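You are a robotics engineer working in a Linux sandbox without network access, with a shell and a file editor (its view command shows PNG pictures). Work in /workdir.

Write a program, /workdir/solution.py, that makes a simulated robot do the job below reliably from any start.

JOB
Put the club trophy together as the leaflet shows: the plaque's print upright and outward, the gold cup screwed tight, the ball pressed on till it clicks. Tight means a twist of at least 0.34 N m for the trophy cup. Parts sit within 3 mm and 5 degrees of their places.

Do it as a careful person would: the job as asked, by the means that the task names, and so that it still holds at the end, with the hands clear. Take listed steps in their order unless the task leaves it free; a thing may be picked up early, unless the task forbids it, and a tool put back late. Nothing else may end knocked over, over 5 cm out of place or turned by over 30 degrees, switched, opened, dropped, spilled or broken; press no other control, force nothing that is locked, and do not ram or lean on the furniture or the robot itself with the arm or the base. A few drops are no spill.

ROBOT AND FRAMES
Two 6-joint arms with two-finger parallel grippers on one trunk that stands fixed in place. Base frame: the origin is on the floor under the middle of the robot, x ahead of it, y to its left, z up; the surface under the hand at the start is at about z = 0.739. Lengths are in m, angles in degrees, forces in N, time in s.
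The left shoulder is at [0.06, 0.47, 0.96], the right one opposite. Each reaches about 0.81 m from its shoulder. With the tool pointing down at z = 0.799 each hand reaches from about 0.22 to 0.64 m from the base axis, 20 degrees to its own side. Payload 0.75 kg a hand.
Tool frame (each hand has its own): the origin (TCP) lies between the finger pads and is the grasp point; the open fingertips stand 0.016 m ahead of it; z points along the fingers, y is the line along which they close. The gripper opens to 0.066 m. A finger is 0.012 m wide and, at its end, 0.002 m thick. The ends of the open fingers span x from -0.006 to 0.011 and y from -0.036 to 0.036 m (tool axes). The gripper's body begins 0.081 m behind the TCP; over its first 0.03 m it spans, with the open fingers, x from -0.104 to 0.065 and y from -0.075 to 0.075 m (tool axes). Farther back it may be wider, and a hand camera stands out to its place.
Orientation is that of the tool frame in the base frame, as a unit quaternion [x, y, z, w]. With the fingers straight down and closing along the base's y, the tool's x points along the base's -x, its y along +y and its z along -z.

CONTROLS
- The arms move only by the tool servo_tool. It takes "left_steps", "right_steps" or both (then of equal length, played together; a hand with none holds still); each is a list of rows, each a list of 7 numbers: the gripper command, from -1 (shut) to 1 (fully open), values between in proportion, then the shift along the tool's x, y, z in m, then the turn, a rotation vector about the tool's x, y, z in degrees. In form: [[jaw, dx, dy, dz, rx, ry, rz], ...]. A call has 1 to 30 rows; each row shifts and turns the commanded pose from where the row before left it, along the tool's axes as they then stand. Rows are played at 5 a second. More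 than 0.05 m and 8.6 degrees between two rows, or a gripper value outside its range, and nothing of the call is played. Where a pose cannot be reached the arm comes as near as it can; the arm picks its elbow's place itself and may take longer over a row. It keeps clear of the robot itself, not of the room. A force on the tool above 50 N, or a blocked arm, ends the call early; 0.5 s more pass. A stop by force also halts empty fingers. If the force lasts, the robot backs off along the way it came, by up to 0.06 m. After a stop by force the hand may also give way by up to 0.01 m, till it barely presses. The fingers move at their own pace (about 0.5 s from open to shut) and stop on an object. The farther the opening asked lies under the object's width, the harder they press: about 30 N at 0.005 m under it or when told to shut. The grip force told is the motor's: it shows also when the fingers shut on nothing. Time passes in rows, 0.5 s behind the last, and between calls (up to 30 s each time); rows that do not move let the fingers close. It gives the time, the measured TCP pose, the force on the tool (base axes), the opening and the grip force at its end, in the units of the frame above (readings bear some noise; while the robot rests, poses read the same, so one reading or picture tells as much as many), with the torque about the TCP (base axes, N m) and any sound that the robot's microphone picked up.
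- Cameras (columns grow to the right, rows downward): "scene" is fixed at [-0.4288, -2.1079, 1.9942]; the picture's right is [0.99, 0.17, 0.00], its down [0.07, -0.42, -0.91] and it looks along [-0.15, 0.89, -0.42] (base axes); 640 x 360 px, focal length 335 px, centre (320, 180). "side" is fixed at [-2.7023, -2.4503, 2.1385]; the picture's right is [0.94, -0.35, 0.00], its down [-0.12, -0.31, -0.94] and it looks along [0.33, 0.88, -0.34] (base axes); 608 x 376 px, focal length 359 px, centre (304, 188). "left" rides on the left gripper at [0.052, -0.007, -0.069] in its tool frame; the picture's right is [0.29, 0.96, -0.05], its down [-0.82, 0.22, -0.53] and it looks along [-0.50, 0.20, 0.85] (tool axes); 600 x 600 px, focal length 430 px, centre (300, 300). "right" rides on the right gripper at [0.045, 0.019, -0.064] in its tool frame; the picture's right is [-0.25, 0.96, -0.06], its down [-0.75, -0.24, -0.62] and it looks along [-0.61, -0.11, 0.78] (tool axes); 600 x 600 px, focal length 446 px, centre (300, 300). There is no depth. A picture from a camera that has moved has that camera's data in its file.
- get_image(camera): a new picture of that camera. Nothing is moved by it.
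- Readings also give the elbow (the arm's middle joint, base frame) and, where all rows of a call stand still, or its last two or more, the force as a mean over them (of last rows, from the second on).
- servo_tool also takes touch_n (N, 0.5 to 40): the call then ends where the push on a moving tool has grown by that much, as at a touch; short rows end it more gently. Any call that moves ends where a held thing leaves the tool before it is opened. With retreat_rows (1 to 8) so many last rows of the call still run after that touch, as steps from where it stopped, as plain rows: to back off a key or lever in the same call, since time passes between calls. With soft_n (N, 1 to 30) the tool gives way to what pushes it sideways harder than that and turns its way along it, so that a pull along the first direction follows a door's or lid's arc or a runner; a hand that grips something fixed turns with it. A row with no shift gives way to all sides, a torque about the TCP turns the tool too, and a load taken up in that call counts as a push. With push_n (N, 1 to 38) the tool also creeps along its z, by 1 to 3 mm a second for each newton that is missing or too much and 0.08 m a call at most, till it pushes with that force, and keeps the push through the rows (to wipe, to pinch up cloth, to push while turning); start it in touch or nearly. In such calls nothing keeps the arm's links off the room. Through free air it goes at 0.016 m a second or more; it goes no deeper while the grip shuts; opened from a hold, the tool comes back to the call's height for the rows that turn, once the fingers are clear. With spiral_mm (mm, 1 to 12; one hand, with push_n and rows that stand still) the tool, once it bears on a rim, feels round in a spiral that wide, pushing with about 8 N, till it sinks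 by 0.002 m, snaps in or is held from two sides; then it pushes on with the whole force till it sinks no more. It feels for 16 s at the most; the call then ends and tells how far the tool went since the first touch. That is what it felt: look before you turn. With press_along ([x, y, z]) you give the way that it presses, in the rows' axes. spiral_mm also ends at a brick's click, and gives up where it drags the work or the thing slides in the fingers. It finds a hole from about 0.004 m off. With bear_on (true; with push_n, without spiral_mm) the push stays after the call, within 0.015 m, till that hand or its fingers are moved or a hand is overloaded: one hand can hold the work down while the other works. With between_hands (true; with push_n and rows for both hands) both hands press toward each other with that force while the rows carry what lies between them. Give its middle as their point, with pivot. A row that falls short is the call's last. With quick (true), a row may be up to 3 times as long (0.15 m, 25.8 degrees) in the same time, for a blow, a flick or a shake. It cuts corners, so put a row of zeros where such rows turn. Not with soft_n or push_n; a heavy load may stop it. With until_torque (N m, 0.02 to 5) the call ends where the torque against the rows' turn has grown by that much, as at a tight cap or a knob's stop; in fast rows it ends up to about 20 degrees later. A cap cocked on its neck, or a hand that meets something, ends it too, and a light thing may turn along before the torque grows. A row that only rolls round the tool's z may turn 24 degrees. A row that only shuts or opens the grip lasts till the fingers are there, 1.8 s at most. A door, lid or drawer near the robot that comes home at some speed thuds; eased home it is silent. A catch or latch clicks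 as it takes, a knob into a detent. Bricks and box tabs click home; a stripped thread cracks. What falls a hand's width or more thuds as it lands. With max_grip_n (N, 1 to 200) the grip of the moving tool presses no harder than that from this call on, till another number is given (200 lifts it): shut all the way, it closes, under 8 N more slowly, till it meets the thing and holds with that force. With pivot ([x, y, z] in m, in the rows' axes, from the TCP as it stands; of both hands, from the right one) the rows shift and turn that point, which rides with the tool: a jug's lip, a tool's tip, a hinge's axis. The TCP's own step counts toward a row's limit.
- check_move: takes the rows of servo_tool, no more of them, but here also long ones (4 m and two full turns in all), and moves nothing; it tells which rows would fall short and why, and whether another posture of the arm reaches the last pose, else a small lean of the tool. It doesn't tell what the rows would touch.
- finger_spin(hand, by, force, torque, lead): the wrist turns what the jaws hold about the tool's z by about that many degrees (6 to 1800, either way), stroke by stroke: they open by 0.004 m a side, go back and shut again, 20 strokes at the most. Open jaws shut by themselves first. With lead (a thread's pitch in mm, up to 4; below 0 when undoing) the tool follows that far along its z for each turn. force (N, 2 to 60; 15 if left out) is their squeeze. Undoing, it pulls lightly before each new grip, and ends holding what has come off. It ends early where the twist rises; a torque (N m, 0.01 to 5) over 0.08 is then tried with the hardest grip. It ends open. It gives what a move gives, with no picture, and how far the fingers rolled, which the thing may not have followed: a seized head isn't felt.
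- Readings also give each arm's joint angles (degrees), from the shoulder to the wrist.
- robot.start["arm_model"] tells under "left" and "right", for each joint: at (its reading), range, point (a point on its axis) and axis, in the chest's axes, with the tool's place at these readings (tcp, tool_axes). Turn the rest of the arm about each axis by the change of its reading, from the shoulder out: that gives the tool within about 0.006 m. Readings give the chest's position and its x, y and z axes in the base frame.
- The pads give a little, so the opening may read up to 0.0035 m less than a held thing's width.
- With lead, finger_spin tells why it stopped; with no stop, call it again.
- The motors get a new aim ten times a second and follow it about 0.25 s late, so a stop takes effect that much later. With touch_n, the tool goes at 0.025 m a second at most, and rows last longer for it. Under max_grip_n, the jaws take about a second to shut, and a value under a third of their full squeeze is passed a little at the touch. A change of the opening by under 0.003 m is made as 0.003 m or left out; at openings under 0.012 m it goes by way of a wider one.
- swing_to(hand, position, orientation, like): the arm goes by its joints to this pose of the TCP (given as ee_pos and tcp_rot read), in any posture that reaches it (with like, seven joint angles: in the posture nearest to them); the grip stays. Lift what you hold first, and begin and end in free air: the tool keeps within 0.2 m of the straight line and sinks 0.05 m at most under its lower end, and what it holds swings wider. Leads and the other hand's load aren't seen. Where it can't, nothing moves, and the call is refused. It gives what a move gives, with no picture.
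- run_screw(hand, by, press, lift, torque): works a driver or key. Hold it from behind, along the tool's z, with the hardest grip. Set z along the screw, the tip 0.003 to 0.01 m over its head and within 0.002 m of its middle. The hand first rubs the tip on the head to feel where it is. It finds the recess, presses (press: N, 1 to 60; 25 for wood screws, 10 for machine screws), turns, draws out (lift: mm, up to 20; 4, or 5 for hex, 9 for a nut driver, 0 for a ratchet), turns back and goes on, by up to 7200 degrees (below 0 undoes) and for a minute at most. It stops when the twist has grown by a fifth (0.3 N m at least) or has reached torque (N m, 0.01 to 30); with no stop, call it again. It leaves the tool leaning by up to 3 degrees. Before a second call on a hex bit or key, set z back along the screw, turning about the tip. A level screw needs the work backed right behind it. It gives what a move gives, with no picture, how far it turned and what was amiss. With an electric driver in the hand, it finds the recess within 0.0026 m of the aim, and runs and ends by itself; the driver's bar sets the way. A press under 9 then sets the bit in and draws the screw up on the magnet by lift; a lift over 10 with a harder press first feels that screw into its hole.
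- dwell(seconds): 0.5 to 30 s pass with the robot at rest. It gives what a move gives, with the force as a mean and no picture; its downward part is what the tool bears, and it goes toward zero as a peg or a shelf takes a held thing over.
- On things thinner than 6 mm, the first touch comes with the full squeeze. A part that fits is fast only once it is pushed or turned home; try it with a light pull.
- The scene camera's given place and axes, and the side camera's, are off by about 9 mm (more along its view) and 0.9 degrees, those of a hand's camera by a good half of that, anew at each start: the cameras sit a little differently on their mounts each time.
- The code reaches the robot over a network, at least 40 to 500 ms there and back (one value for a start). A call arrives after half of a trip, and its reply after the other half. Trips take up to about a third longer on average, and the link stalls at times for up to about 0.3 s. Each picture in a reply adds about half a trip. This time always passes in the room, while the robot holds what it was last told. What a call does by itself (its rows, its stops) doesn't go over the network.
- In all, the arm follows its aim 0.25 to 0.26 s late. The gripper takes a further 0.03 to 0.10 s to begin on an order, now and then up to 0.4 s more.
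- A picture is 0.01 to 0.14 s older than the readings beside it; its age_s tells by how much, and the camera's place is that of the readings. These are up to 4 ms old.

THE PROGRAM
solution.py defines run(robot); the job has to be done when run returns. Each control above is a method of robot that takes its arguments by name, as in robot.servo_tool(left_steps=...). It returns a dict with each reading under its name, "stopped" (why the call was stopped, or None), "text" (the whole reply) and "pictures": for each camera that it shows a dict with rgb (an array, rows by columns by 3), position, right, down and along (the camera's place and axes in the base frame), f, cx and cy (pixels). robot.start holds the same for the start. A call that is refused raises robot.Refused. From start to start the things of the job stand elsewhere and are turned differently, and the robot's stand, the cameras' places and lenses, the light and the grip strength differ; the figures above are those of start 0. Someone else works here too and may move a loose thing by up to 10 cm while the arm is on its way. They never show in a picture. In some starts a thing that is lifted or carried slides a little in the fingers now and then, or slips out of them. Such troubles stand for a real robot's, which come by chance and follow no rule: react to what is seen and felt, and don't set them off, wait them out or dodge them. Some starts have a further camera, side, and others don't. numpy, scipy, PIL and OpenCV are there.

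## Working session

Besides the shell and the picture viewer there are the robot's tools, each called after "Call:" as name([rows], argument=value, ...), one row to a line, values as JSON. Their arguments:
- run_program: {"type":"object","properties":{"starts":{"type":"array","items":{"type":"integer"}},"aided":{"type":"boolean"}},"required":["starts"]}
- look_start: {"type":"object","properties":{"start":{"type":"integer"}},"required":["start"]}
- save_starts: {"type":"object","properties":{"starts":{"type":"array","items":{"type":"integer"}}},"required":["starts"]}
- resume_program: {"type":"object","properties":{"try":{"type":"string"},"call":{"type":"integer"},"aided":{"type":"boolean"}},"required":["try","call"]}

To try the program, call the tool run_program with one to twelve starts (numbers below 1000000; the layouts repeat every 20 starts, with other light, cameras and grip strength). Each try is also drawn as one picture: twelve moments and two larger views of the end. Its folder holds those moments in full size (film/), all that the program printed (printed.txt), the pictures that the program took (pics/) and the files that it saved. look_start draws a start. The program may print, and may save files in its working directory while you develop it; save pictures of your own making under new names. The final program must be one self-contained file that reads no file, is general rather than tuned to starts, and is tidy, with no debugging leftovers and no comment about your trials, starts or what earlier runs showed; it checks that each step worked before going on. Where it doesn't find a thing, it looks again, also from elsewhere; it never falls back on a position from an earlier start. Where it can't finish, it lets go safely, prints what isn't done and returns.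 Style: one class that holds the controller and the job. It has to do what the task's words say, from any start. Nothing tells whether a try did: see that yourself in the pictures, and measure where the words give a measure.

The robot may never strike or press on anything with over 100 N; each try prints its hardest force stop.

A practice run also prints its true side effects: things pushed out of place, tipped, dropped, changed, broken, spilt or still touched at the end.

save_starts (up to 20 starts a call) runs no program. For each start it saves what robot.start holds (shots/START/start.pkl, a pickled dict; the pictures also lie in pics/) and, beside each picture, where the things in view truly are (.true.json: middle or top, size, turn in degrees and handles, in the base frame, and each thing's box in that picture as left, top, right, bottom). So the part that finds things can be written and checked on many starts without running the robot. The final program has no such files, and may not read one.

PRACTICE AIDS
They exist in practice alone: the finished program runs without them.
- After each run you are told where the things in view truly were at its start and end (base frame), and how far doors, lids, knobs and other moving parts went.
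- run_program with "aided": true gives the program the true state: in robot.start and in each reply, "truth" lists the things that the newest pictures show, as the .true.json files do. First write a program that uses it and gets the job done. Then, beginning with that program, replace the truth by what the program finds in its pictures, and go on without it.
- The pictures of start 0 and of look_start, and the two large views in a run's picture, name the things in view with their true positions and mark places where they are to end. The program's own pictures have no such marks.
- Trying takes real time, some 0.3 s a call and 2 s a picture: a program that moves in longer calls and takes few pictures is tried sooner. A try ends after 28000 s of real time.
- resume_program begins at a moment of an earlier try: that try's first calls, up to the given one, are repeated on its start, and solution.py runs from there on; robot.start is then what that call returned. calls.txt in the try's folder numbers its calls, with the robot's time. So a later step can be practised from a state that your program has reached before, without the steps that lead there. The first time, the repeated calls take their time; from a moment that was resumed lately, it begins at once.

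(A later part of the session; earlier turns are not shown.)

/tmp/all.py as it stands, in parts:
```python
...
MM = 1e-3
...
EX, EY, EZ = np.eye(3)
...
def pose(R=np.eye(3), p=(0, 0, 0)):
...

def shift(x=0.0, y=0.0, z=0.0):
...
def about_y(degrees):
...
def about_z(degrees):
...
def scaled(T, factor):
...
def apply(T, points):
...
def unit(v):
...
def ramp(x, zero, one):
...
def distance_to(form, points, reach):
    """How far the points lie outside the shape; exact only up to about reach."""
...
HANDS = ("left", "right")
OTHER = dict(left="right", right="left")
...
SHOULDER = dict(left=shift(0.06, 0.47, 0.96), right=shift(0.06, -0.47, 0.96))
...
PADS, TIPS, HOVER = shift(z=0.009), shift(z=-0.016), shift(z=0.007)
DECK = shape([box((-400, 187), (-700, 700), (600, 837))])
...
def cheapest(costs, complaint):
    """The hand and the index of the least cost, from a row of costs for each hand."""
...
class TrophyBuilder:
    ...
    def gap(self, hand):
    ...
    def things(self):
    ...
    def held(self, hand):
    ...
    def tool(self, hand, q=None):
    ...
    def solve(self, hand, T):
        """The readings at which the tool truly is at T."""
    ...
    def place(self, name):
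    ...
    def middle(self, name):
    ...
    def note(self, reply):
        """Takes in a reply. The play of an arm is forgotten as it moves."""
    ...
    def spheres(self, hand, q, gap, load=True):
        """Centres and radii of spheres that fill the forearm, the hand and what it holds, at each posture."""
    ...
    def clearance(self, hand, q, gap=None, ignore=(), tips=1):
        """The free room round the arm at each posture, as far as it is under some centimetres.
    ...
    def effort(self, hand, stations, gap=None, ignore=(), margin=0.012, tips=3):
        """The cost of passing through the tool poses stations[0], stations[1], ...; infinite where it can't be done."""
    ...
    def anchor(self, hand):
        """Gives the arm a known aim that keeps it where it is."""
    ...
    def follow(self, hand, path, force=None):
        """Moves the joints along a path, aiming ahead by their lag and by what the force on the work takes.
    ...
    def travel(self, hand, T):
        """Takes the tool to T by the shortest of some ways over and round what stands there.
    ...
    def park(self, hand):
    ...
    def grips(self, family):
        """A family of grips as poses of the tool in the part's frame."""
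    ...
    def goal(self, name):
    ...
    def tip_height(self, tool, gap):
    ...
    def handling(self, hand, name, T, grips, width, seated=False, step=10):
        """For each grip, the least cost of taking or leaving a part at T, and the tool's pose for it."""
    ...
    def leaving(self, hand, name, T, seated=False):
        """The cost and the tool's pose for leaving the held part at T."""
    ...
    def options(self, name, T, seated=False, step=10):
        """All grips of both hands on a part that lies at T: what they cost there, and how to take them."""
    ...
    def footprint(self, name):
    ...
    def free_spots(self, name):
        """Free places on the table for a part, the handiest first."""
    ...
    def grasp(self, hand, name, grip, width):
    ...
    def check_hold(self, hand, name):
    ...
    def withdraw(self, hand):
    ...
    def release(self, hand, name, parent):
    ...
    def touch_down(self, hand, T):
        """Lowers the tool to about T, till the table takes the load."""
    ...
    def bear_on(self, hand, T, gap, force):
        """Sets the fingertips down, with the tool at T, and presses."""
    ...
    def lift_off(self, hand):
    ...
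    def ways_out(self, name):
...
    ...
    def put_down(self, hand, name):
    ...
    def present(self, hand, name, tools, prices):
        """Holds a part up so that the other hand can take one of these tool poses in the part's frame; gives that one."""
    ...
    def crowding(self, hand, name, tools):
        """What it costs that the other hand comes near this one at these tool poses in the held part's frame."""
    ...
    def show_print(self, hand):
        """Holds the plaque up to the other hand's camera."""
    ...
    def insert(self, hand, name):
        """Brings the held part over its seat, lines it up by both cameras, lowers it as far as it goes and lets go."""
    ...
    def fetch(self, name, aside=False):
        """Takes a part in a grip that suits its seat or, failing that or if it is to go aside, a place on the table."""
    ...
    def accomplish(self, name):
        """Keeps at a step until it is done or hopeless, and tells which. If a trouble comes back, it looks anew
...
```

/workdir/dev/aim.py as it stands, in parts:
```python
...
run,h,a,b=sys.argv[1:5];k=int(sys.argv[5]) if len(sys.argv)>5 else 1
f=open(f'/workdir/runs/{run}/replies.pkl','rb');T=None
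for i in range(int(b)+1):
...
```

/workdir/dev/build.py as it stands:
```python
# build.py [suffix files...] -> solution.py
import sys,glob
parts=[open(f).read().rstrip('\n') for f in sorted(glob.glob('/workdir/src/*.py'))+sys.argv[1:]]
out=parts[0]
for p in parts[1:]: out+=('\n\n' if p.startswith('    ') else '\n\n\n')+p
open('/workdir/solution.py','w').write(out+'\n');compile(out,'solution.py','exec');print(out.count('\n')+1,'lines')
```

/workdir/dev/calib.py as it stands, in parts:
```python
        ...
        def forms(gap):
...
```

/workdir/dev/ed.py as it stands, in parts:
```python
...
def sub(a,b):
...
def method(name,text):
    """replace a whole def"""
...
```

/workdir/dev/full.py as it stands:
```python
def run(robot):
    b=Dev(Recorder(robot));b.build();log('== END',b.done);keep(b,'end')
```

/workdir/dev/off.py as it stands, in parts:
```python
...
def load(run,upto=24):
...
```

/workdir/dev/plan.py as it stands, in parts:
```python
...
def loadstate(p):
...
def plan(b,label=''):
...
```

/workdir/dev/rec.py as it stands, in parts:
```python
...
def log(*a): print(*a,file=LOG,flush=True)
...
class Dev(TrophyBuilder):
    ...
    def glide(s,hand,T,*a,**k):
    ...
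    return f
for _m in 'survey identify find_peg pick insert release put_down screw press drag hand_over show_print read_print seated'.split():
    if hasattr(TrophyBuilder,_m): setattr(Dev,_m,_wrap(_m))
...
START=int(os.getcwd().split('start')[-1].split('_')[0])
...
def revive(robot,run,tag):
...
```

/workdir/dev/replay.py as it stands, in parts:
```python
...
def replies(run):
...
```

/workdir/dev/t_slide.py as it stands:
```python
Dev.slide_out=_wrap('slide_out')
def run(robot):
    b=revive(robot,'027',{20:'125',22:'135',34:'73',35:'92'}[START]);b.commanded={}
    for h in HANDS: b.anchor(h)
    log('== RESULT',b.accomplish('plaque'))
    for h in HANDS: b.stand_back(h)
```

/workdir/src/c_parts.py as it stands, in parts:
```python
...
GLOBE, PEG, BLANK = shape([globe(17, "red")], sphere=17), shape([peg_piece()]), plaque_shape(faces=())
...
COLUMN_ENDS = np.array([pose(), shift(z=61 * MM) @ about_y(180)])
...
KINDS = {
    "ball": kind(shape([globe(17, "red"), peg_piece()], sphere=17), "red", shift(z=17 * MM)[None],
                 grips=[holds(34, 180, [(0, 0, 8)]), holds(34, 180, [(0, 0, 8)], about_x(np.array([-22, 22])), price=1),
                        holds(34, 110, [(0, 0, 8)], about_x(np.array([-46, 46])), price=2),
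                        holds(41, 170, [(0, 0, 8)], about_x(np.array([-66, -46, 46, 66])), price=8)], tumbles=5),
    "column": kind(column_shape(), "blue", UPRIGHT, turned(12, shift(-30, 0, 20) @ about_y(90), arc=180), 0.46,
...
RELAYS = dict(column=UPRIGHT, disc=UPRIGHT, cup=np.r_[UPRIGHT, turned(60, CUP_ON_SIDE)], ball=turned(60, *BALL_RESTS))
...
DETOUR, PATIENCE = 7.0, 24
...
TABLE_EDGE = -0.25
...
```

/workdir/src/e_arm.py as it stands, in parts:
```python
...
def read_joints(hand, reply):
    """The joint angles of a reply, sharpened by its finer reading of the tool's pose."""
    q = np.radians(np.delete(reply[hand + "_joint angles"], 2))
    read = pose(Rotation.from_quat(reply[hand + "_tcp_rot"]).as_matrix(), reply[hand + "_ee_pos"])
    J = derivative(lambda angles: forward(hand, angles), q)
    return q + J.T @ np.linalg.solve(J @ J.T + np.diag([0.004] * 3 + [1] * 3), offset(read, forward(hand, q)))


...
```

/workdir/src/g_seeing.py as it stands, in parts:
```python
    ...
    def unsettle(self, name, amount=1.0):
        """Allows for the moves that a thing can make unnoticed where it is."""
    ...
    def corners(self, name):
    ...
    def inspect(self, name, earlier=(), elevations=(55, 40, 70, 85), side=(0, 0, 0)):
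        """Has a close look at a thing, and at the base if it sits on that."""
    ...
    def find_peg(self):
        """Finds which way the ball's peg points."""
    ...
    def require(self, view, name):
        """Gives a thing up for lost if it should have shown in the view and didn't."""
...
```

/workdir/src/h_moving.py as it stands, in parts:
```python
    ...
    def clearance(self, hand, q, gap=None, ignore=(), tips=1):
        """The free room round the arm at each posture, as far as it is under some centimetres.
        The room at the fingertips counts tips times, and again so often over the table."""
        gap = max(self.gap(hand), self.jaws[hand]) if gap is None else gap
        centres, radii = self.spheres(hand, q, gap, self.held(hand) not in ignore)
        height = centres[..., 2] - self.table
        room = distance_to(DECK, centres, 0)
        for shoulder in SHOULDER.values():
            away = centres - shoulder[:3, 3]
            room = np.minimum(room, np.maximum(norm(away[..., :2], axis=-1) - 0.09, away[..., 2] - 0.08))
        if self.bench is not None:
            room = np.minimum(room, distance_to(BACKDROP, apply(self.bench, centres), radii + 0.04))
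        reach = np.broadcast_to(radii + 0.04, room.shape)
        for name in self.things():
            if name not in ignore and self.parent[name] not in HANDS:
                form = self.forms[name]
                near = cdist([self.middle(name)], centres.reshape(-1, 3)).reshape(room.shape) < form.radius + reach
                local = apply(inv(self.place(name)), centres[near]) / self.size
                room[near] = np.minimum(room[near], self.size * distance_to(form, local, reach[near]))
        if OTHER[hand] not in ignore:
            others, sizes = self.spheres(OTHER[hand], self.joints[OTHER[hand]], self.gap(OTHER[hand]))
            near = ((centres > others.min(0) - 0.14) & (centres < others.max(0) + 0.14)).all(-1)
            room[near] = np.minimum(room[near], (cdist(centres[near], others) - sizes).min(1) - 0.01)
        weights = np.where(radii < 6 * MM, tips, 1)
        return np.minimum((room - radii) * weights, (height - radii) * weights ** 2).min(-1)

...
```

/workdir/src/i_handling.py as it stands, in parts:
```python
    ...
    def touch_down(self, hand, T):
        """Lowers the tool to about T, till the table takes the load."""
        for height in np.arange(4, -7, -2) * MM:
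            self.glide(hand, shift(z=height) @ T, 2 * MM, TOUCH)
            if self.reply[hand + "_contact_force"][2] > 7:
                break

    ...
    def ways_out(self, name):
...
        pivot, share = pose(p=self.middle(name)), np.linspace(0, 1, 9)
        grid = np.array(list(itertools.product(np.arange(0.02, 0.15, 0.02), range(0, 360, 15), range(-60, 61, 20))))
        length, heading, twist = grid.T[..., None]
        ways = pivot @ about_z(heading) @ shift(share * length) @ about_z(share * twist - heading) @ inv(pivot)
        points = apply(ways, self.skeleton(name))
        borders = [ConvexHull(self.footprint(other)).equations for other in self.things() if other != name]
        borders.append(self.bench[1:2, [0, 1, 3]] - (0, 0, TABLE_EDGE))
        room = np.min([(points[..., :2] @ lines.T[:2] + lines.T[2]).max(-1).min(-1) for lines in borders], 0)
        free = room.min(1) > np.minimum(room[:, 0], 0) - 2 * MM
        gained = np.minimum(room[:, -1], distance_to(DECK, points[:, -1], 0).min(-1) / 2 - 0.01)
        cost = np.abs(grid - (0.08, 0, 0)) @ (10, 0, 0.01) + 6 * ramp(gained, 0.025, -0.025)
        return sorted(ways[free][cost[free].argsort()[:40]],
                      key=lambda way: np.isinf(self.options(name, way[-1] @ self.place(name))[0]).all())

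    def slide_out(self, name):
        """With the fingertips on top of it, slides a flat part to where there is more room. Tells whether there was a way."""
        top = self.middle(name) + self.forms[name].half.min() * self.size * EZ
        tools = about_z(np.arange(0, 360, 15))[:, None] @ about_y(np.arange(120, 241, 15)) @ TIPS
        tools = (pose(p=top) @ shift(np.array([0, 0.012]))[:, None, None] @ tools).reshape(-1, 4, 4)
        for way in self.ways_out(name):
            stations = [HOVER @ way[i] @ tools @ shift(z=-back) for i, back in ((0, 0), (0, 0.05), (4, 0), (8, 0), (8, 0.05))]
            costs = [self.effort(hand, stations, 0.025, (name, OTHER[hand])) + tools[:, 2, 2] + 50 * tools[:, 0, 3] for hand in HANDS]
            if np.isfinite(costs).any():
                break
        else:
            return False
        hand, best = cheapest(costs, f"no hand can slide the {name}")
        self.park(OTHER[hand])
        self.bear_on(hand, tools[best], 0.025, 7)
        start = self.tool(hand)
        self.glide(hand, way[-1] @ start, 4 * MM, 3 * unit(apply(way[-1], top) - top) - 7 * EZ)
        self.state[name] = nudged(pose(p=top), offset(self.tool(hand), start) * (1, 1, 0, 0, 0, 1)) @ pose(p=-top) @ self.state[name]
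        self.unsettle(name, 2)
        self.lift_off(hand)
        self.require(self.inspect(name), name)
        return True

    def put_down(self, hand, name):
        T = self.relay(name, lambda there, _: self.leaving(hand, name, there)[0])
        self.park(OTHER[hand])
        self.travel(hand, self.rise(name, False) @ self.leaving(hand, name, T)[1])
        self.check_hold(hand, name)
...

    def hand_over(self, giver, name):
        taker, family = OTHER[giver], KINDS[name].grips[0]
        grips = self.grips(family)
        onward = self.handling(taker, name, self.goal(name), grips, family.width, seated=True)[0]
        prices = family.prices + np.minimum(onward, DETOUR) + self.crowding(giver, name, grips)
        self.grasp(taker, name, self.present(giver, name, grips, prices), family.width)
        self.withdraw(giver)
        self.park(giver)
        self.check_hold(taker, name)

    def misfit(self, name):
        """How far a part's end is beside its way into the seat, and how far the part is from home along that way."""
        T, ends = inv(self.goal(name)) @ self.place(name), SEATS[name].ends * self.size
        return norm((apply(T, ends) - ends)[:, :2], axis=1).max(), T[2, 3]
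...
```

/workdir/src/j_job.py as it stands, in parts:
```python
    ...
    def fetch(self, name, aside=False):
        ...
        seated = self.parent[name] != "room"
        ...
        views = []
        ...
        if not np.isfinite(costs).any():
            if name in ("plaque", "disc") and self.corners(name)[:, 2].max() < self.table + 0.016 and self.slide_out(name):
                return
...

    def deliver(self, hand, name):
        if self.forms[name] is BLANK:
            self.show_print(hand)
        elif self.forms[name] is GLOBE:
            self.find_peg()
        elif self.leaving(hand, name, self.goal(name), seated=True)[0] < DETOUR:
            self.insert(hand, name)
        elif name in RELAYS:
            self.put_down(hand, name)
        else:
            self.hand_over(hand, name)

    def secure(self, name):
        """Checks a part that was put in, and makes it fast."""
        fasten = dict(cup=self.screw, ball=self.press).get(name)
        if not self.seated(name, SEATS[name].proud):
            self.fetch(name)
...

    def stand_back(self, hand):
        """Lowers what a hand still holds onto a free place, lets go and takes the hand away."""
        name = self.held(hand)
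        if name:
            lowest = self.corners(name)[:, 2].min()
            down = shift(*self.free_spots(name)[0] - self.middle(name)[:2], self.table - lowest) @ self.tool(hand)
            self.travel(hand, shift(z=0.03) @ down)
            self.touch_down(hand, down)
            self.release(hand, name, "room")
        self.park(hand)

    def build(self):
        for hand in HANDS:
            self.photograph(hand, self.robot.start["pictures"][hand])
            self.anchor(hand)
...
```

Call:
resume_program(try="027_start34", call=73, aided=true)

```text
start 34: the program crashed; ended at 1389 s after 416 calls; force stops 2, the hardest at 52 N; side effects: tr plaque is still touched; picture: runs/031_start34/film.png
truly, at the start (base frame, m): trophy base middle [0.362, -0.022, 0.801], turned 15.0 degrees; model cue middle [0.421, -0.255, 0.828], turned -91.0 degrees; model cue middle [0.421, -0.308, 0.828], turned -91.0 degrees; trophy column middle [0.242, 0.314, 0.771], turned 77.0 degrees; marble disc middle [0.424, 0.226, 0.747], turned -100.0 degrees; plaque middle [0.291, -0.276, 0.771], turned -91.0 degrees; trophy cup middle [0.407, 0.096, 0.771], turned 137.0 degrees; ball finial middle [0.379, -0.294, 0.76], turned 24.0 degrees; trophy leaflet middle [0.62, 0.146, 0.868], turned -91.0 degrees; wiring chart middle [0.607, -0.275, 0.868], turned 89.0 degrees
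truly, at the end (base frame, m): trophy base middle [0.325, -0.034, 0.801], turned 10.0 degrees; model cue middle [0.421, -0.255, 0.828], turned -91.0 degrees; model cue middle [0.421, -0.308, 0.828], turned -91.0 degrees; marble disc middle [0.424, 0.226, 0.747], turned -100.0 degrees; plaque middle [0.301, 0.166, 0.821], turned 22.0 degrees; trophy cup middle [0.407, 0.096, 0.771], turned 137.0 degrees; ball finial middle [0.379, -0.294, 0.76], turned 24.0 degrees; trophy leaflet middle [0.62, 0.146, 0.868], turned -91.0 degrees
plaque: the plaque isn't where it was
plaque: the plaque isn't where it was
plaque: the plaque isn't where it was
plaque: the plaque isn't where it was
plaque: the plaque isn't where it was
plaque: the plaque isn't where it was
plaque: the plaque isn't where it was
plaque: the plaque isn't where it was
plaque: the plaque isn't where it was
plaque: the right arm didn't get there: stopped in row 7 (right hand): the force on the tool passed its limit at 52 N (the readings are from after the stop); the commanded pose is now the measured one
plaque: the plaque isn't where it was
plaque: the plaque isn't where it was
plaque: the plaque isn't where it was
plaque: the plaque isn't where it was
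Traceback (most recent call last):
  File "solution.py", line 2197, in run
    for h in HANDS: b.stand_back(h)
                    ~~~~~~~~~~~~^^^
  File "solution.py", line 2069, in stand_back
    self.touch_down(hand, down)
    ~~~~~~~~~~~~~~~^^^^^^^^^^^^
  File "solution.py", line 1591, in touch_down
    self.glide(hand, shift(z=height) @ T, 2 * MM, TOUCH)
    ~~~~~~~~~~^^^^^^^^^^^^^^^^^^^^^^^^^^^^^^^^^^^^^^^^^^
  File "solution.py", line 2134, in glide
    super().glide(hand,T,*a,**k);n=s.held(hand)
    ~~~~~~~~~~~~~^^^^^^^^^^^^^^^
  File "solution.py", line 1376, in glide
    self.follow(hand, path[1:], force)
    ~~~~~~~~~~~^^^^^^^^^^^^^^^^^^^^^^^
  File "solution.py", line 1363, in follow
    self.command(hand, aims)
    ~~~~~~~~~~~~^^^^^^^^^^^^
  File "solution.py", line 1351, in command
    raise RuntimeError(f"the {hand} arm didn't get there: {reply['stopped'] or 'out of reach'}")
RuntimeError: the left arm didn't get there: stopped in row 14 (left hand): the force on the tool passed its limit at 50 N (the readings are from after the stop); the commanded pose is now the measured one
```

Call:
resume_program(try="027_start35", call=92, aided=true)

```text
start 35: the program ran to its end; ended at 582 s after 149 calls; force stops 0; side effects: none; picture: runs/032_start35/film.png
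truly, at the start (base frame, m): trophy base middle [0.277, -0.082, 0.796], turned 166.0 degrees; model cue middle [0.384, -0.241, 0.826], turned -94.0 degrees; model cue middle [0.38, -0.299, 0.826], turned -94.0 degrees; trophy column middle [0.352, 0.187, 0.763], turned -89.0 degrees; marble disc middle [0.353, 0.288, 0.737], turned 101.0 degrees; plaque middle [0.253, -0.26, 0.763], turned -94.0 degrees; trophy cup middle [0.331, 0.039, 0.763], turned 30.0 degrees; ball finial middle [0.274, -0.324, 0.751], turned 173.0 degrees; trophy leaflet middle [0.601, 0.152, 0.867], turned -94.0 degrees; wiring chart middle [0.569, -0.277, 0.867], turned 86.0 degrees
truly, at the end (base frame, m): trophy base middle [0.299, -0.079, 0.796], turned 164.0 degrees; model cue middle [0.384, -0.241, 0.826], turned -94.0 degrees; model cue middle [0.38, -0.299, 0.826], turned -94.0 degrees; trophy column middle [0.352, 0.187, 0.763], turned -89.0 degrees; marble disc middle [0.353, 0.288, 0.737], turned 101.0 degrees; plaque middle [0.316, -0.022, 0.763], turned 164.0 degrees; trophy cup middle [0.276, 0.117, 0.755], turned -3.0 degrees; ball finial middle [0.274, -0.324, 0.751], turned 173.0 degrees; wiring chart middle [0.569, -0.277, 0.867], turned 86.0 degrees
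```

```bash
cd /workdir && cut -c1-140 runs/031_start34/log.txt | grep -v "settle" | head -64; echo ...; grep "==\|XX\|>>" runs/031_start34/log.txt | cut -c1-110 | tail -22
```

```text
4 look right  pla(1.0 s0.84 d0.3) 
4 == read_print t 224 cpu 1
== lettering (False, np.float32(0.0071274396))
4 == slide_out plaque t 224 cpu 1
7  glide [0.4 0.0 -0.9 | -0.0 -0.1 0.1] F [1.7, 1.3, 2.4] gap 25.6 
8  glide [0.2 0.7 0.1 | 0.3 -0.1 0.1] F [2.2, 1.6, 1.7] gap 25.6 
9  glide [0.1 -0.3 -0.7 | 0.0 0.0 0.3] F [-2.1, -1.7, 2.8] gap 25.6 
10  glide [0.3 0.0 0.9 | -0.1 -0.0 -0.3] F [-2.2, -5.0, 9.4] gap 25.8 
12  glide [1.2 1.5 -1.3 | -0.0 -0.4 -0.0] F [1.6, -0.2, 0.6] gap 25.6 
13  glide [-1.3 -1.6 -1.8 | -0.5 0.4 -0.0] F [-1.2, -0.9, -4.9] gap 25.6 
14  glide [0.6 -0.2 0.0 | -0.1 0.1 -0.0] F [-0.8, -0.4, -4.6] gap 25.6 
17 look right  pla(-1.0 s0.30 d0.0) 
17 XX slide_out RuntimeError("the plaque isn't where it was") < require lose
23 == identify plaque t 270 cpu 6
23 == found? plaque room [ 224. -260.  745.] [0.92 0.38 0.06]
25 look right  pla(1.0 s0.80 d0.5) 
25 == read_print t 286 cpu 18
== lettering (False, np.float32(0.020501249))
25 == slide_out plaque t 286 cpu 18
28  glide [-0.1 -0.1 -0.6 | -0.0 0.0 -0.1] F [0.7, -0.5, 1.5] gap 25.6 
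29  glide [-1.0 0.1 -0.8 | 0.0 0.2 0.2] F [-1.9, -2.3, 2.6] gap 25.6 
30  glide [-0.1 -0.7 -0.4 | -0.1 0.2 0.1] F [-0.6, -1.9, 2.3] gap 25.6 
31  glide [0.3 0.4 0.3 | 0.1 -0.1 0.0] F [0.2, -0.5, 4.5] gap 25.8 
32  glide [0.3 0.5 2.1 | 0.1 -0.1 0.0] F [-0.2, -0.6, 10.0] gap 25.8 
34  glide [1.8 2.7 0.2 | 0.5 -0.5 -0.2] F [0.4, 0.2, 1.3] gap 25.6 
35  glide [0.1 0.3 -0.9 | 0.1 -0.1 0.0] F [1.0, 1.6, -4.1] gap 25.6 
36  glide [0.2 -1.0 -0.4 | 0.1 -0.0 0.2] F [-0.2, 0.6, -3.4] gap 25.6 
39 look right  pla(-1.0 s0.29 d0.0) 
39 XX slide_out RuntimeError("the plaque isn't where it was") < require lose
45 == identify plaque t 332 cpu 22
45 == found? plaque room [ 225. -258.  745.] [0.92 0.39 0.06]
47 look right  pla(1.0 s0.79 d0.3) 
47 == read_print t 348 cpu 34
== lettering (False, np.float32(0.011206191))
47 == slide_out plaque t 348 cpu 35
50  glide [-0.4 0.4 -0.2 | 0.3 -0.0 0.2] F [1.9, 0.6, 2.2] gap 25.6 
51  glide [0.1 0.3 0.2 | 0.2 -0.1 0.2] F [-3.4, -2.7, 1.5] gap 25.6 
52  glide [-0.3 -0.5 0.3 | -0.2 0.1 -0.1] F [-2.6, -2.7, 2.0] gap 25.6 
53  glide [-0.4 0.1 0.6 | 0.0 0.2 0.1] F [-1.2, -1.7, 3.2] gap 25.8 
54  glide [-0.2 0.2 2.3 | 0.1 0.1 0.1] F [-2.2, -1.1, 11.1] gap 25.8 
56  glide [1.4 1.4 -0.6 | 0.2 -0.3 0.2] F [2.2, 1.5, -0.7] gap 25.6 
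57  glide [-0.9 -1.5 -1.3 | -0.4 0.3 -0.0] F [0.2, 0.9, -4.1] gap 25.6 
58  glide [-0.6 -0.0 0.1 | -0.2 0.1 0.0] F [-1.8, 0.8, -4.1] gap 25.6 
61 look right  pla(-1.0 s0.29 d0.0) 
61 XX slide_out RuntimeError("the plaque isn't where it was") < require lose
67 == identify plaque t 395 cpu 39
67 == found? plaque room [ 226. -256.  745.] [0.92 0.39 0.06]
69 look right  pla(1.0 s0.76 d0.4) 
69 == read_print t 411 cpu 51
== lettering (False, np.float32(0.013351753))
69 == slide_out plaque t 411 cpu 51
72  glide [0.6 1.0 0.3 | -0.1 -0.0 0.4] F [0.6, 0.5, 2.4] gap 25.6 
73  glide [0.9 0.4 0.4 | -0.1 -0.0 0.3] F [-1.2, -0.1, 3.0] gap 25.6 
74  glide [0.8 0.1 -0.0 | -0.1 -0.0 0.1] F [0.5, 1.0, 1.4] gap 25.6 
75  glide [0.2 -0.0 0.6 | -0.1 -0.1 -0.0] F [2.1, 1.3, 6.1] gap 25.6 
76  glide [0.2 0.5 2.5 | 0.1 -0.1 0.0] F [-1.2, -2.9, 12.8] gap 26.2 
78  glide [1.3 1.6 -0.1 | 0.2 -0.3 0.3] F [-0.5, -0.9, 1.7] gap 25.6 
79  glide [-0.7 -1.3 -0.9 | -0.4 0.3 -0.0] F [1.0, 1.0, -3.1] gap 25.6 
80  glide [0.7 1.2 1.3 | -0.1 -0.3 0.2] F [-0.3, 0.6, -4.2] gap 25.6 
83 look right  pla(-1.0 s0.29 d0.0) 
83 XX slide_out RuntimeError("the plaque isn't where it was") < require lose
89 == identify plaque t 457 cpu 56
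89 == found? plaque room [ 226. -254.  746.] [0.92 0.39 0.06]
91 look right  pla(1.0 s0.85 d0.2) 
...
241 == slide_out plaque t 922 cpu 165
257 XX slide_out RuntimeError("the plaque isn't where it was") < require lose
263 == identify plaque t 984 cpu 170
263 == found? plaque room [ 231. -234.  746.] [0.92 0.38 0.07]
265 == read_print t 1004 cpu 183
== lettering (False, np.float32(0.0055103004))
265 == slide_out plaque t 1004 cpu 183
283 == read_print t 1050 cpu 187
== lettering (False, np.float32(0.003853011))
283 == pick plaque right cost 2.5 tilt 90 [23. 10. 24.] at [ 255. -207.  743.] up -0.02 t 1050 cpu 187
293 == show_print right t 1069 cpu 188
297 == read_print t 1084 cpu 188
== lettering (True, np.float32(-0.14818892))
297 == hand_over right plaque t 1084 cpu 189
312 == hand_over left plaque t 1126 cpu 190
329 == hand_over right plaque t 1168 cpu 192
345 == hand_over left plaque t 1207 cpu 194
361 == hand_over right plaque t 1246 cpu 196
377 == hand_over left plaque t 1287 cpu 197
394 == hand_over right plaque t 1332 cpu 199
== RESULT False
  >> 414 servo_tool ['stopped in row 14 (left hand): the force on the tool passed its limit at 50 N (the readi
```

```bash
cd /workdir && grep -B7 -m1 ">>" runs/031_start34/log.txt | cut -c1-120; cat >> dev/off.py <<'EOF'
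_state=state
def state(run,tag):
    b=_state(run,tag)
    for n,f in b.forms.items(): b.forms[n]=next((g for g in (KINDS[n].form,BLANK,GLOBE) if len(g.spots)==len(f.spots) and np.array_equal(g.corners,f.corners)),f)
    return b
EOF
cat > /tmp/t.py <<'EOF'
exec(open('/workdir/dev/off.py').read())
for k in (297,312,329,345,361):
    b=state('031_start34',k);h=b.parent['plaque'];g=inv(b.state['plaque']);f=KINDS['plaque'].grips[0]
    on={x:b.handling(x,'plaque',b.goal('plaque'),b.grips(f),f.width,True)[0] for x in HANDS}
    cr=b.crowding(h,'plaque',b.grips(f))
    print(k,h,b.daring,(g@PADS)[:3,3].round(3)*1e3,g[:3,2].round(1),'leaving',b.leaving(h,'plaque',b.goal('plaque'),True)[0],{x:on[x].min().round(1) for x in on},'taker best',(on[OTHER[h]]+cr+f.prices).min().round(1),'any',(DETOUR+cr+f.prices).min().round(1))
EOF
python /tmp/t.py
```

```text
178 == read_print t 733 cpu 128
== lettering (False, np.float32(0.004441444))
178 == pick plaque right cost 4.5 tilt 90 [-26.   9.  25.] at [ 225. -246.  744.] up 0.11 t 733 cpu 128
180 look right  pla(1.0 s0.83 d4.2!) 
181  glide [3.2 -0.3 -0.4 | 0.2 -0.3 -0.0] F [-3.0, -1.0, 4.0] gap 61.7 
182 look right  pla(1.0 s0.90 d0.6) 
183  settle 1 [-1.4 2.7 -3.2 | -0.3 0.0 -0.3] -> [-0.5 1.0 -0.6 | 0.2 -0.0 0.2]
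  >> 184 servo_tool ['stopped in row 7 (right hand): the force on the tool passed its limit at 52 N (the readings are fr
297 right 0.012 [-24.   5.  26.] [ 0.4 -0.9  0. ] leaving inf {'left': np.float64(inf), 'right': np.float64(0.4)} taker best inf any 7.2
312 left 0.012 [28.  0. 44.] [-0.2 -0.  -1. ] leaving inf {'left': np.float64(inf), 'right': np.float64(0.4)} taker best inf any 7.0
329 right 0.012 [-1.  0.  6.] [-0.4 -0.   0.9] leaving inf {'left': np.float64(inf), 'right': np.float64(0.5)} taker best inf any 7.2
345 left 0.012 [28.  0. 44.] [-0. -0. -1.] leaving inf {'left': np.float64(inf), 'right': np.float64(0.4)} taker best inf any 7.0
361 right 0.012 [-2. -0.  2.] [-0.  0.  1.] leaving inf {'left': np.float64(inf), 'right': np.float64(0.4)} taker best inf any 7.1
```

```bash
cd /workdir && cat > /tmp/t.py <<'EOF'
exec(open('/workdir/dev/off.py').read())
def deck(b,h):
    c,r=b.spheres(h,b.joints[h],b.gap(h),False);d=distance_to(DECK,c,0)-r;i=d.argmin()
    return 'deck %.1f'%(d[i]/MM),(apply(inv(b.tool(h)),c[i])/MM).round(),(c[i]/MM).round(),'all %.1f'%(b.clearance(h,b.joints[h][None],ignore=['plaque'])[0]/MM)
b=state('031_start34',178)
for i,(n,kw,r) in enumerate(replies('031_start34')):
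    if i>178: b.note(r)
    if i in(183,184,185): print(i,n,*deck(b,'right'),r['right_contact_force'],r['right_moment'],'tip %.1f'%(b.tip_height(b.tool('right'),b.gap('right'))/MM))
    if i>185: break
# least deck room ever reached in other runs
for run in sorted(glob.glob('/workdir/runs/02[4679]_*')+glob.glob('/workdir/runs/03[012]_*')):
    run=run.split('/')[-1];S=sorted(glob.glob(f'/workdir/runs/{run}/state_[0-9]*.pkl'),key=lambda p:int(p.split('_')[-1][:-4]))
    b=state(run,S[-1].split('_')[-1][:-4]);f=open(f'/workdir/runs/{run}/replies.pkl','rb');w=[];i=0
    while 1:
        try: n,kw,r=pickle.load(f)
        except EOFError: break
        for h in HANDS:
            b.reply=r;c,ra=b.spheres(h,np.radians(np.delete(r[h+'_joint angles'],2)),b.gap(h),False);w.append(((distance_to(DECK,c,0)-ra).min()/MM,i,h,r[h+'_contact_force']))
        i+=1
    m=min(w)
    if m[0]<3: print(run,'%.1f'%m[0],m[1:])
EOF
python /tmp/t.py
```

```text
Traceback (most recent call last):
  File "/tmp/t.py", line 5, in <module>
    b=state('031_start34',178)
  File "<string>", line 16, in state
  File "<string>", line 13, in state
FileNotFoundError: [Errno 2] No such file or directory: '/workdir/runs/031_start34/state_178.pkl'
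```

```bash
cd /workdir && k=$(ls runs/031_start34 | grep -o "state_1[67][0-9]" | tail -1 | cut -d_ -f2); sed -i "s/state('031_start34',178)/state('031_start34',$k)/" /tmp/t.py; python /tmp/t.py
```

```text
Traceback (most recent call last):
  File "/tmp/t.py", line 7, in <module>
    if i>178: b.note(r)
              ~~~~~~^^^
  File "/tmp/all.py", line 920, in note
    q, slot = read_joints(hand, reply), self.slots[hand, "play"]
              ~~~~~~~~~~~^^^^^^^^^^^^^
  File "/tmp/all.py", line 720, in read_joints
    q = np.radians(np.delete(reply[hand + "_joint angles"], 2))
                             ~~~~~^^^^^^^^^^^^^^^^^^^^^^^^
KeyError: 'left_joint angles'
```

```bash
cd /workdir && sed -i "s/    if i>178: b.note(r)/    if i>178 and n!='get_image': b.note(r)/; s/        for h in HANDS:/        for h in HANDS*(n!='get_image'):/" /tmp/t.py; python /tmp/t.py
```

```text
183 servo_tool deck 1.7 [  0. -55. -95.] [ 221. -378.  835.] all 1.0 [1.4, -0.4, 2.2] [0.13, 0.08, 0.02] tip 18.2
184 servo_tool deck 0.1 [  0. -55. -95.] [ 219. -372.  826.] all -2.9 [-2.9, -2.3, 4.4] [-0.04, -0.23, -0.14] tip 10.9
185 swing_to deck 0.1 [  0. -55. -95.] [ 219. -372.  826.] all -2.9 [0.8, -0.8, -0.1] [0.06, 0.01, 0.05] tip 11.1
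024_start15 2.0 (377, 'right', [-0.3, -1.1, 2.4])
024_start9 0.7 (108, 'right', [1.1, 0.0, 5.6])
027_start25 -2.4 (172, 'right', [-2.2, -3.7, -1.0])
027_start29 1.9 (175, 'right', [3.5, -0.5, 11.0])
031_start34 -5.7 (290, 'right', [0.6, 0.7, 1.5])
032_start35 -1.0 (81, 'right', [-1.6, 0.8, 14.3])
```

```bash
cd /workdir && cat > /tmp/e.py <<'EOF'
exec(open('/workdir/dev/ed.py').read())
sub('''        room = distance_to(DECK, centres, 0)
        for shoulder in SHOULDER.values():
            away = centres - shoulder[:3, 3]
            room = np.minimum(room, np.maximum(norm(away[..., :2], axis=-1) - 0.09, away[..., 2] - 0.08))
''','''        room = distance_to(DECK, centres, 0) - self.daring
        for shoulder in SHOULDER.values():
            away = centres - shoulder[:3, 3]
            room = np.minimum(room, np.maximum(norm(away[..., :2], axis=-1) - 0.09, away[..., 2] - 0.08))
''')
method('hand_over','''
    def hand_over(self, giver, name):
        """The other hand takes a part in a grip that suits its seat, or else in one that leaves such a grip free."""
        taker, family = OTHER[giver], KINDS[name].grips[0]
        grips, (costs, plans) = self.grips(family), self.options(name, self.goal(name), True)
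        apart = norm(apply(grips, -0.05 * EZ) - apply(plans[costs.argmin()].grip, -0.05 * EZ), axis=1)
        onward = self.handling(taker, name, self.goal(name), grips, family.width, seated=True)[0] - costs.min()
        prices = family.prices + np.minimum(onward, DETOUR + 6 * ramp(apart, 0.15, 0)) + self.crowding(giver, name, grips)
        self.grasp(taker, name, self.present(giver, name, grips, prices), family.width)
        self.withdraw(giver)
        self.park(giver)
        self.check_hold(taker, name)
''')
method('deliver','''
    def deliver(self, hand, name):
        least = self.options(name, self.goal(name), True)[0].min()
        if self.forms[name] is BLANK:
            self.show_print(hand)
        elif self.forms[name] is GLOBE:
            self.find_peg()
        elif self.leaving(hand, name, self.goal(name), seated=True)[0] < least + DETOUR:
            self.insert(hand, name)
        elif np.isinf(least):
            raise RuntimeError(f"no hand can put the {name} in")
        elif name in RELAYS:
            self.put_down(hand, name)
        else:
            self.hand_over(hand, name)
''')
method('stand_back','''
    def stand_back(self, hand):
        """Lowers what a hand still holds onto a free place, lets go and takes the hand away."""
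        name = self.held(hand)
        if name:
            length = max(apply(inv(self.tool(hand)), self.corners(name))[:, 2].max(), 0.016)
            spots = shift(*np.transpose(self.free_spots(name)), self.table + length)
            tools = (spots[:, None] @ about_z(np.arange(0, 360, 30)) @ about_y(180)).reshape(-1, 4, 4)
            down = tools[self.effort(hand, [HOVER @ tools], margin=0.04, tips=1).argmin()]
            self.travel(hand, shift(z=0.03) @ down)
            self.touch_down(hand, down)
            self.release(hand, name, "room")
        self.park(hand)
''')
sub('''np.linspace(0, 1, 9)
''','''np.linspace(0, 1, 21)
''')
sub('''(4, 0), (8, 0), (8, 0.05))]''','''(10, 0), (-1, 0), (-1, 0.05))]''')
sub('''        self.glide(hand, way[-1] @ start, 4 * MM, 3 * unit(apply(way[-1], top) - top) - 7 * EZ)
''','''        self.follow(hand, self.solve(hand, shift(z=-2.5 * MM) @ way @ start), 3 * unit(apply(way[-1], top) - top) - 7 * EZ)
''')
EOF
python /tmp/e.py; cat > /tmp/t.py <<'EOF'
__name__='x'
exec(open('/workdir/dev/plan.py').read())
for k,b,n in [('25col',loadstate('/tmp/tight_25col.pkl'),'column'),('14',state('024_start14','end'),'column')]+[(k,loadstate('/tmp/tight_%dsec.pkl'%k),'second cue') for k in (29,32,25)]:
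    r=[]
    if n not in b.parent: b.parent[n]='room'
    for d in (0,3,6,9,12):
        b.daring=d*MM;r.append(min(b.options(n,T)[0].min() for T in b.state[n]@scaled(COLUMN_ENDS,b.size)[:1+(n=='column')]))
    print(k,b.middle(n),np.array(r))
EOF
python /tmp/t.py; python dev/build.py dev/rec.py dev/t_slide.py
```

```text
25col [ 0.21 -0.02  0.77] [inf inf inf inf inf]
14 [0.22 0.18 0.76] [0.65 0.65 0.65 0.65 0.65]
29 [ 0.47 -0.22  0.74] [ inf  inf 5.11 4.32 3.81]
32 [ 0.48 -0.35  0.76] [inf inf inf inf inf]
25 [ 0.41 -0.15  0.75] [inf inf inf inf inf]
2204 lines
```

Call:
resume_program(try="027_start34", call=73, aided=true)

```text
start 34: the program ran to its end; ended at 556 s after 120 calls; force stops 0; side effects: none; picture: runs/033_start34/film.png
truly, at the start (base frame, m): trophy base middle [0.362, -0.022, 0.801], turned 15.0 degrees; model cue middle [0.421, -0.255, 0.828], turned -91.0 degrees; model cue middle [0.421, -0.308, 0.828], turned -91.0 degrees; trophy column middle [0.242, 0.314, 0.771], turned 77.0 degrees; marble disc middle [0.424, 0.226, 0.747], turned -100.0 degrees; plaque middle [0.291, -0.276, 0.771], turned -91.0 degrees; trophy cup middle [0.407, 0.096, 0.771], turned 137.0 degrees; ball finial middle [0.379, -0.294, 0.76], turned 24.0 degrees; trophy leaflet middle [0.62, 0.146, 0.868], turned -91.0 degrees; wiring chart middle [0.607, -0.275, 0.868], turned 89.0 degrees
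truly, at the end (base frame, m): trophy base middle [0.325, -0.034, 0.801], turned 10.0 degrees; model cue middle [0.421, -0.255, 0.828], turned -91.0 degrees; model cue middle [0.421, -0.308, 0.828], turned -91.0 degrees; marble disc middle [0.424, 0.226, 0.747], turned -100.0 degrees; plaque middle [0.335, -0.09, 0.771], turned 10.0 degrees; trophy cup middle [0.407, 0.096, 0.771], turned 137.0 degrees; ball finial middle [0.379, -0.294, 0.76], turned 24.0 degrees
plaque: the plaque isn't where it was
```

```bash
cd /workdir && grep "==\|XX" runs/033_start34/log.txt | cut -c1-70 | tr '\n' ';'; cat > /tmp/e.py <<'EOF'
exec(open('/workdir/dev/ed.py').read())
method('slide_out','''
    def slide_out(self, name):
        """With the fingertips on top of it, slides a part to where there is more room. Tells whether there was a way."""
        T = self.place(name)
        half = self.forms[name].half[np.abs(T[2, :3]).argmax()] * self.size
        top = self.middle(name) + half * EZ
        tools = about_z(np.arange(0, 360, 15))[:, None] @ about_y(np.arange(120, 241, 15)) @ TIPS
        tools = (pose(p=top) @ shift(np.array([0, 0.012 * (half < 0.01)]))[:, None, None] @ tools).reshape(-1, 4, 4)
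        prices = tools[:, 2, 2] + 50 * (tools @ inv(TIPS))[:, 0, 3] + 200 * half * np.abs(tools[:, :3, 1] @ T[:3, 2])
        for way in self.ways_out(name) if top[2] - 2 * half < self.table + 7 * MM else ():
            stations = [HOVER @ way[i] @ tools @ shift(z=-back) for i, back in ((0, 0), (0, 0.05), (10, 0), (-1, 0), (-1, 0.05))]
            costs = [self.effort(hand, stations, 0.02, (name, OTHER[hand]), 0.02) + prices for hand in HANDS]
            if np.isfinite(costs).any():
                break
        else:
            return False
        hand, best = cheapest(costs, f"no hand can slide the {name}")
        self.park(OTHER[hand])
        self.bear_on(hand, tools[best], 0.02, 7)
        path = self.solve(hand, shift(z=-2.5 * MM) @ way @ self.tool(hand))
        self.follow(hand, path, 3 * unit(apply(way[-1], top) - top) - 7 * EZ)
        self.state[name] = way[-1] @ T
        self.unsettle(name, 2)
        self.lift_off(hand)
        self.require(self.inspect(name), name)
        return True
''')
sub('''name in ("plaque", "disc") and self.corners(name)[:, 2].max() < self.table + 0.016 and self.slide_out(name)''','''name in ("plaque", "disc", "column") and not seated and self.slide_out(name)''')
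EOF
python /tmp/e.py; cat > /tmp/t.py <<'EOF'
__name__='x'
exec(open('/workdir/dev/plan.py').read())
class Stop(Exception):pass
for k,n in [('%dpla'%k,'plaque') for k in(20,22,34,35,32)]+[('25col','column')]:
    b=loadstate('/tmp/tight_%s.pkl'%k);b.daring=0.
    def park(h):
        import inspect;f=inspect.currentframe().f_back.f_locals
        raise Stop(f['way'][-1],f['hand'],f['tools'][f['best']],np.min(f['costs']))
    b.park=park
    for d in range(5):
        try: print(k,b.daring,b.slide_out(n),len(b.ways_out(n)));b.daring+=3*MM
        except Stop as e:
            w,h,T,c=e.args;b.state[n]=w@b.state[n];o=b.options(n,b.place(n))[0].min()
            print(k,b.daring,h,T[:3,2].round(2),b.middle(n),o)
            if o<np.inf: break
EOF
python /tmp/t.py; grep -A12 "DROP column" runs/027_start25/log.txt | grep "==\|XX" | cut -c1-90
```

```text
4 == read_print t 224 cpu 1;== lettering (False, np.float32(0.014302583));4 == slide_out plaque t 224 cpu 1;17 XX slide_out RuntimeError("the plaque isn't where it was") < requir;23 == identify plaque t 275 cpu 10;23 == found? plaque room [ 235. -234.  743.] [1.   0.02 0.  ];25 == read_print t 295 cpu 22;== lettering (False, np.float32(0.004671392));25 == slide_out plaque t 295 cpu 22;42 == read_print t 342 cpu 30;== lettering (False, np.float32(0.0020162463));42 == pick plaque right cost 0.7 tilt 90 [-20.   7.  24.] at [ 276. -1;52 == show_print right t 363 cpu 31;58 == read_print t 384 cpu 32;== lettering (True, np.float32(-0.15345424));58 == hand_over right plaque t 384 cpu 32;74 == hand_over left plaque t 427 cpu 33;92 == insert right plaque t 473 cpu 35;113 == release right plaque base t 526 cpu 38;115 == seated plaque t 533 cpu 38;118 == seated? plaque True [0.1 0.7 -0.1 | 1.0 0.3 0.2];== RESULT True;131 == DROP column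 [263. -20. 862.] gap 0.0
131 XX insert RuntimeError("the column isn't where it was") < _travel travel follow lose
138 == identify column t 296 cpu 74
138 == found? column room [207. -20. 770.] [ 0.27  0.96 -0.01]
138 XX RuntimeError('no hand can take the column') < fetch
138 XX RuntimeError('no hand can take the column') < fetch
144 == identify column t 308 cpu 78
144 == found? column room [207. -20. 770.] [ 0.27  0.96 -0.01]
144 XX RuntimeError('no hand can take the column') < fetch
144 XX RuntimeError('no hand can take the column') < fetch
150 == identify column t 319 cpu 82
150 == found? column room [208. -20. 770.] [ 0.26  0.96 -0.01]
150 XX RuntimeError('no hand can take the column') < fetchbash:  9722 Killed                     python /tmp/t.py
```

```bash
cd /workdir && cat > /tmp/e.py <<'EOF'
exec(open('/workdir/dev/ed.py').read())
method('ways_out','''
    def ways_out(self, name):
        """Free ways on which a part can slide over the table, each as a row of moves; those that allow a grip first."""
        pivot, share, skeleton = pose(p=self.middle(name)), np.linspace(0, 1, 21), self.skeleton(name)
        borders = [ConvexHull(self.footprint(other)).equations.T for other in self.things() if other != name]
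        borders.append((self.bench[1:2, [0, 1, 3]] - (0, 0, TABLE_EDGE)).T)
        ways, costs = [], []
        for length, heading, twist in itertools.product(np.arange(0.02, 0.15, 0.02), range(0, 360, 15), range(-60, 61, 20)):
            way = pivot @ about_z(heading) @ shift(share * length) @ about_z(share * twist - heading) @ inv(pivot)
            points = apply(way[::2], skeleton[::len(skeleton) // 80 + 1])
            room = np.min([(points[..., :2] @ lines[:2] + lines[2]).max(-1).min(-1) for lines in borders], 0)
            if room.min() > min(room[0], 0) - 2 * MM:
                gained = min(room[-1], distance_to(DECK, points[-1], 0).min() / 2 - 0.01)
                ways.append(way)
                costs.append(10 * abs(length - 0.08) + abs(twist) / 100 + 6 * ramp(gained, 0.025, -0.025)
                             + 3 * ramp(room[1:], 5 * MM, 0).mean())
        return sorted((ways[i] for i in np.argsort(costs)[:40]),
                      key=lambda way: np.isinf(self.options(name, way[-1] @ self.place(name))[0]).all())
''')
EOF
python /tmp/e.py; /usr/bin/time -f "%M kB %U s" python /tmp/t.py 2>&1 || time python /tmp/t.py; cat /sys/fs/cgroup/memory.max; nproc
```

```text
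bash: line 469: /usr/bin/time: No such file or directory
20pla 0.0 right [ 0.25  0.07 -0.97] [ 0.54 -0.08  0.74] 2.1215382753138172
22pla 0.0 right [ 0.22  0.13 -0.97] [ 0.5  -0.02  0.74] 2.035021639801956
34pla 0.0 right [-0.48 -0.13 -0.87] [ 0.24 -0.18  0.74] 3.5987871502908964
35pla 0.0 right [-0.5   0.   -0.87] [ 0.18 -0.23  0.74] inf
35pla 0.0 right [-0.5   0.   -0.87] [ 0.18 -0.31  0.74] inf
35pla 0.0 right [-0.5   0.   -0.87] [ 0.21 -0.42  0.74] inf
35pla 0.0 right [-0.43 -0.25 -0.87] [ 0.29 -0.44  0.74] 0.6546053408325652
32pla 0.0 right [ 0.13 -0.22 -0.97] [ 0.45 -0.19  0.75] 1.9868110945425301
25col 0.0 right [-0.26  0.   -0.97] [ 0.28 -0.04  0.77] 1.3388683769727
2
real	0m12.041s
user	0m11.788s
sys	0m0.132s
cat: /sys/fs/cgroup/memory.max: No such file or directory
```

```bash
cd /workdir && cat > dev/t_slide.py <<'EOF'
def run(robot):
    b=revive(robot,'027',{20:'125',22:'135',34:'73',35:'92',25:'138'}[START]);b.commanded={}
    for h in HANDS: b.anchor(h)
    log('== RESULT',b.accomplish('column' if START==25 else 'plaque'))
    if START==25: b.fetch('first cue')
    for h in sorted(HANDS,key=lambda h:bool(b.held(h))): b.stand_back(h)
EOF
sed -i "s/read_print seated'/read_print seated slide_out find_stuck'/" dev/rec.py; python dev/build.py dev/rec.py dev/t_slide.py; cp -r src /tmp/src_034
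```

```text
2209 lines
```

Call:
resume_program(try="027_start25", call=138, aided=true)

```text
start 25: the program ran to its end; ended at 523 s after 102 calls; force stops 0; side effects: none; picture: runs/034_start25/film.png
truly, at the start (base frame, m): trophy base middle [0.383, 0.1, 0.812], turned -37.0 degrees; model cue middle [0.421, -0.096, 0.843], turned -83.0 degrees; model cue middle [0.428, -0.155, 0.843], turned -83.0 degrees; marble disc middle [0.319, 0.328, 0.753], turned 6.0 degrees; plaque middle [0.296, -0.14, 0.779], turned -83.0 degrees; trophy cup middle [0.255, 0.203, 0.779], turned 32.0 degrees; trophy leaflet middle [0.562, 0.35, 0.876], turned -80.0 degrees; wiring chart middle [0.609, -0.098, 0.876], turned 97.0 degrees
truly, at the end (base frame, m): trophy base middle [0.356, 0.056, 0.812], turned -37.0 degrees; model cue middle [0.312, -0.274, 0.751], turned 59.0 degrees; model cue middle [0.428, -0.155, 0.843], turned -83.0 degrees; trophy column middle [0.35, 0.047, 0.821], turned -27.0 degrees; marble disc middle [0.319, 0.328, 0.753], turned 6.0 degrees; plaque middle [0.318, 0.006, 0.779], turned -37.0 degrees; trophy cup middle [0.255, 0.203, 0.779], turned 32.0 degrees; trophy leaflet middle [0.562, 0.35, 0.876], turned -80.0 degrees
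column: the column isn't where it was
column: there is no place to set the column down
column: there is no place to set the column down
column: there is no place to set the column down
```

Call:
resume_program(try="027_start35", call=92, aided=true)

```text
start 35: the program ran to its end; ended at 733 s after 225 calls; force stops 0; side effects: none; picture: runs/035_start35/film.png
truly, at the start (base frame, m): trophy base middle [0.277, -0.082, 0.796], turned 166.0 degrees; model cue middle [0.384, -0.241, 0.826], turned -94.0 degrees; model cue middle [0.38, -0.299, 0.826], turned -94.0 degrees; trophy column middle [0.352, 0.187, 0.763], turned -89.0 degrees; marble disc middle [0.353, 0.288, 0.737], turned 101.0 degrees; plaque middle [0.253, -0.26, 0.763], turned -94.0 degrees; trophy cup middle [0.331, 0.039, 0.763], turned 30.0 degrees; ball finial middle [0.274, -0.324, 0.751], turned 173.0 degrees; trophy leaflet middle [0.601, 0.152, 0.867], turned -94.0 degrees; wiring chart middle [0.569, -0.277, 0.867], turned 86.0 degrees
truly, at the end (base frame, m): trophy base middle [0.3, -0.072, 0.796], turned 163.0 degrees; model cue middle [0.384, -0.241, 0.826], turned -94.0 degrees; model cue middle [0.38, -0.299, 0.826], turned -94.0 degrees; trophy column middle [0.352, 0.187, 0.763], turned -89.0 degrees; marble disc middle [0.353, 0.288, 0.737], turned 101.0 degrees; plaque middle [0.318, -0.014, 0.763], turned 163.0 degrees; trophy cup middle [0.276, 0.117, 0.755], turned -3.0 degrees; ball finial middle [0.274, -0.324, 0.751], turned 173.0 degrees; wiring chart middle [0.569, -0.277, 0.867], turned 86.0 degrees
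plaque: the plaque isn't where it was
```

```bash
cd /workdir && python dev/build.py dev/rec.py dev/full.py
```

```text
2205 lines
```

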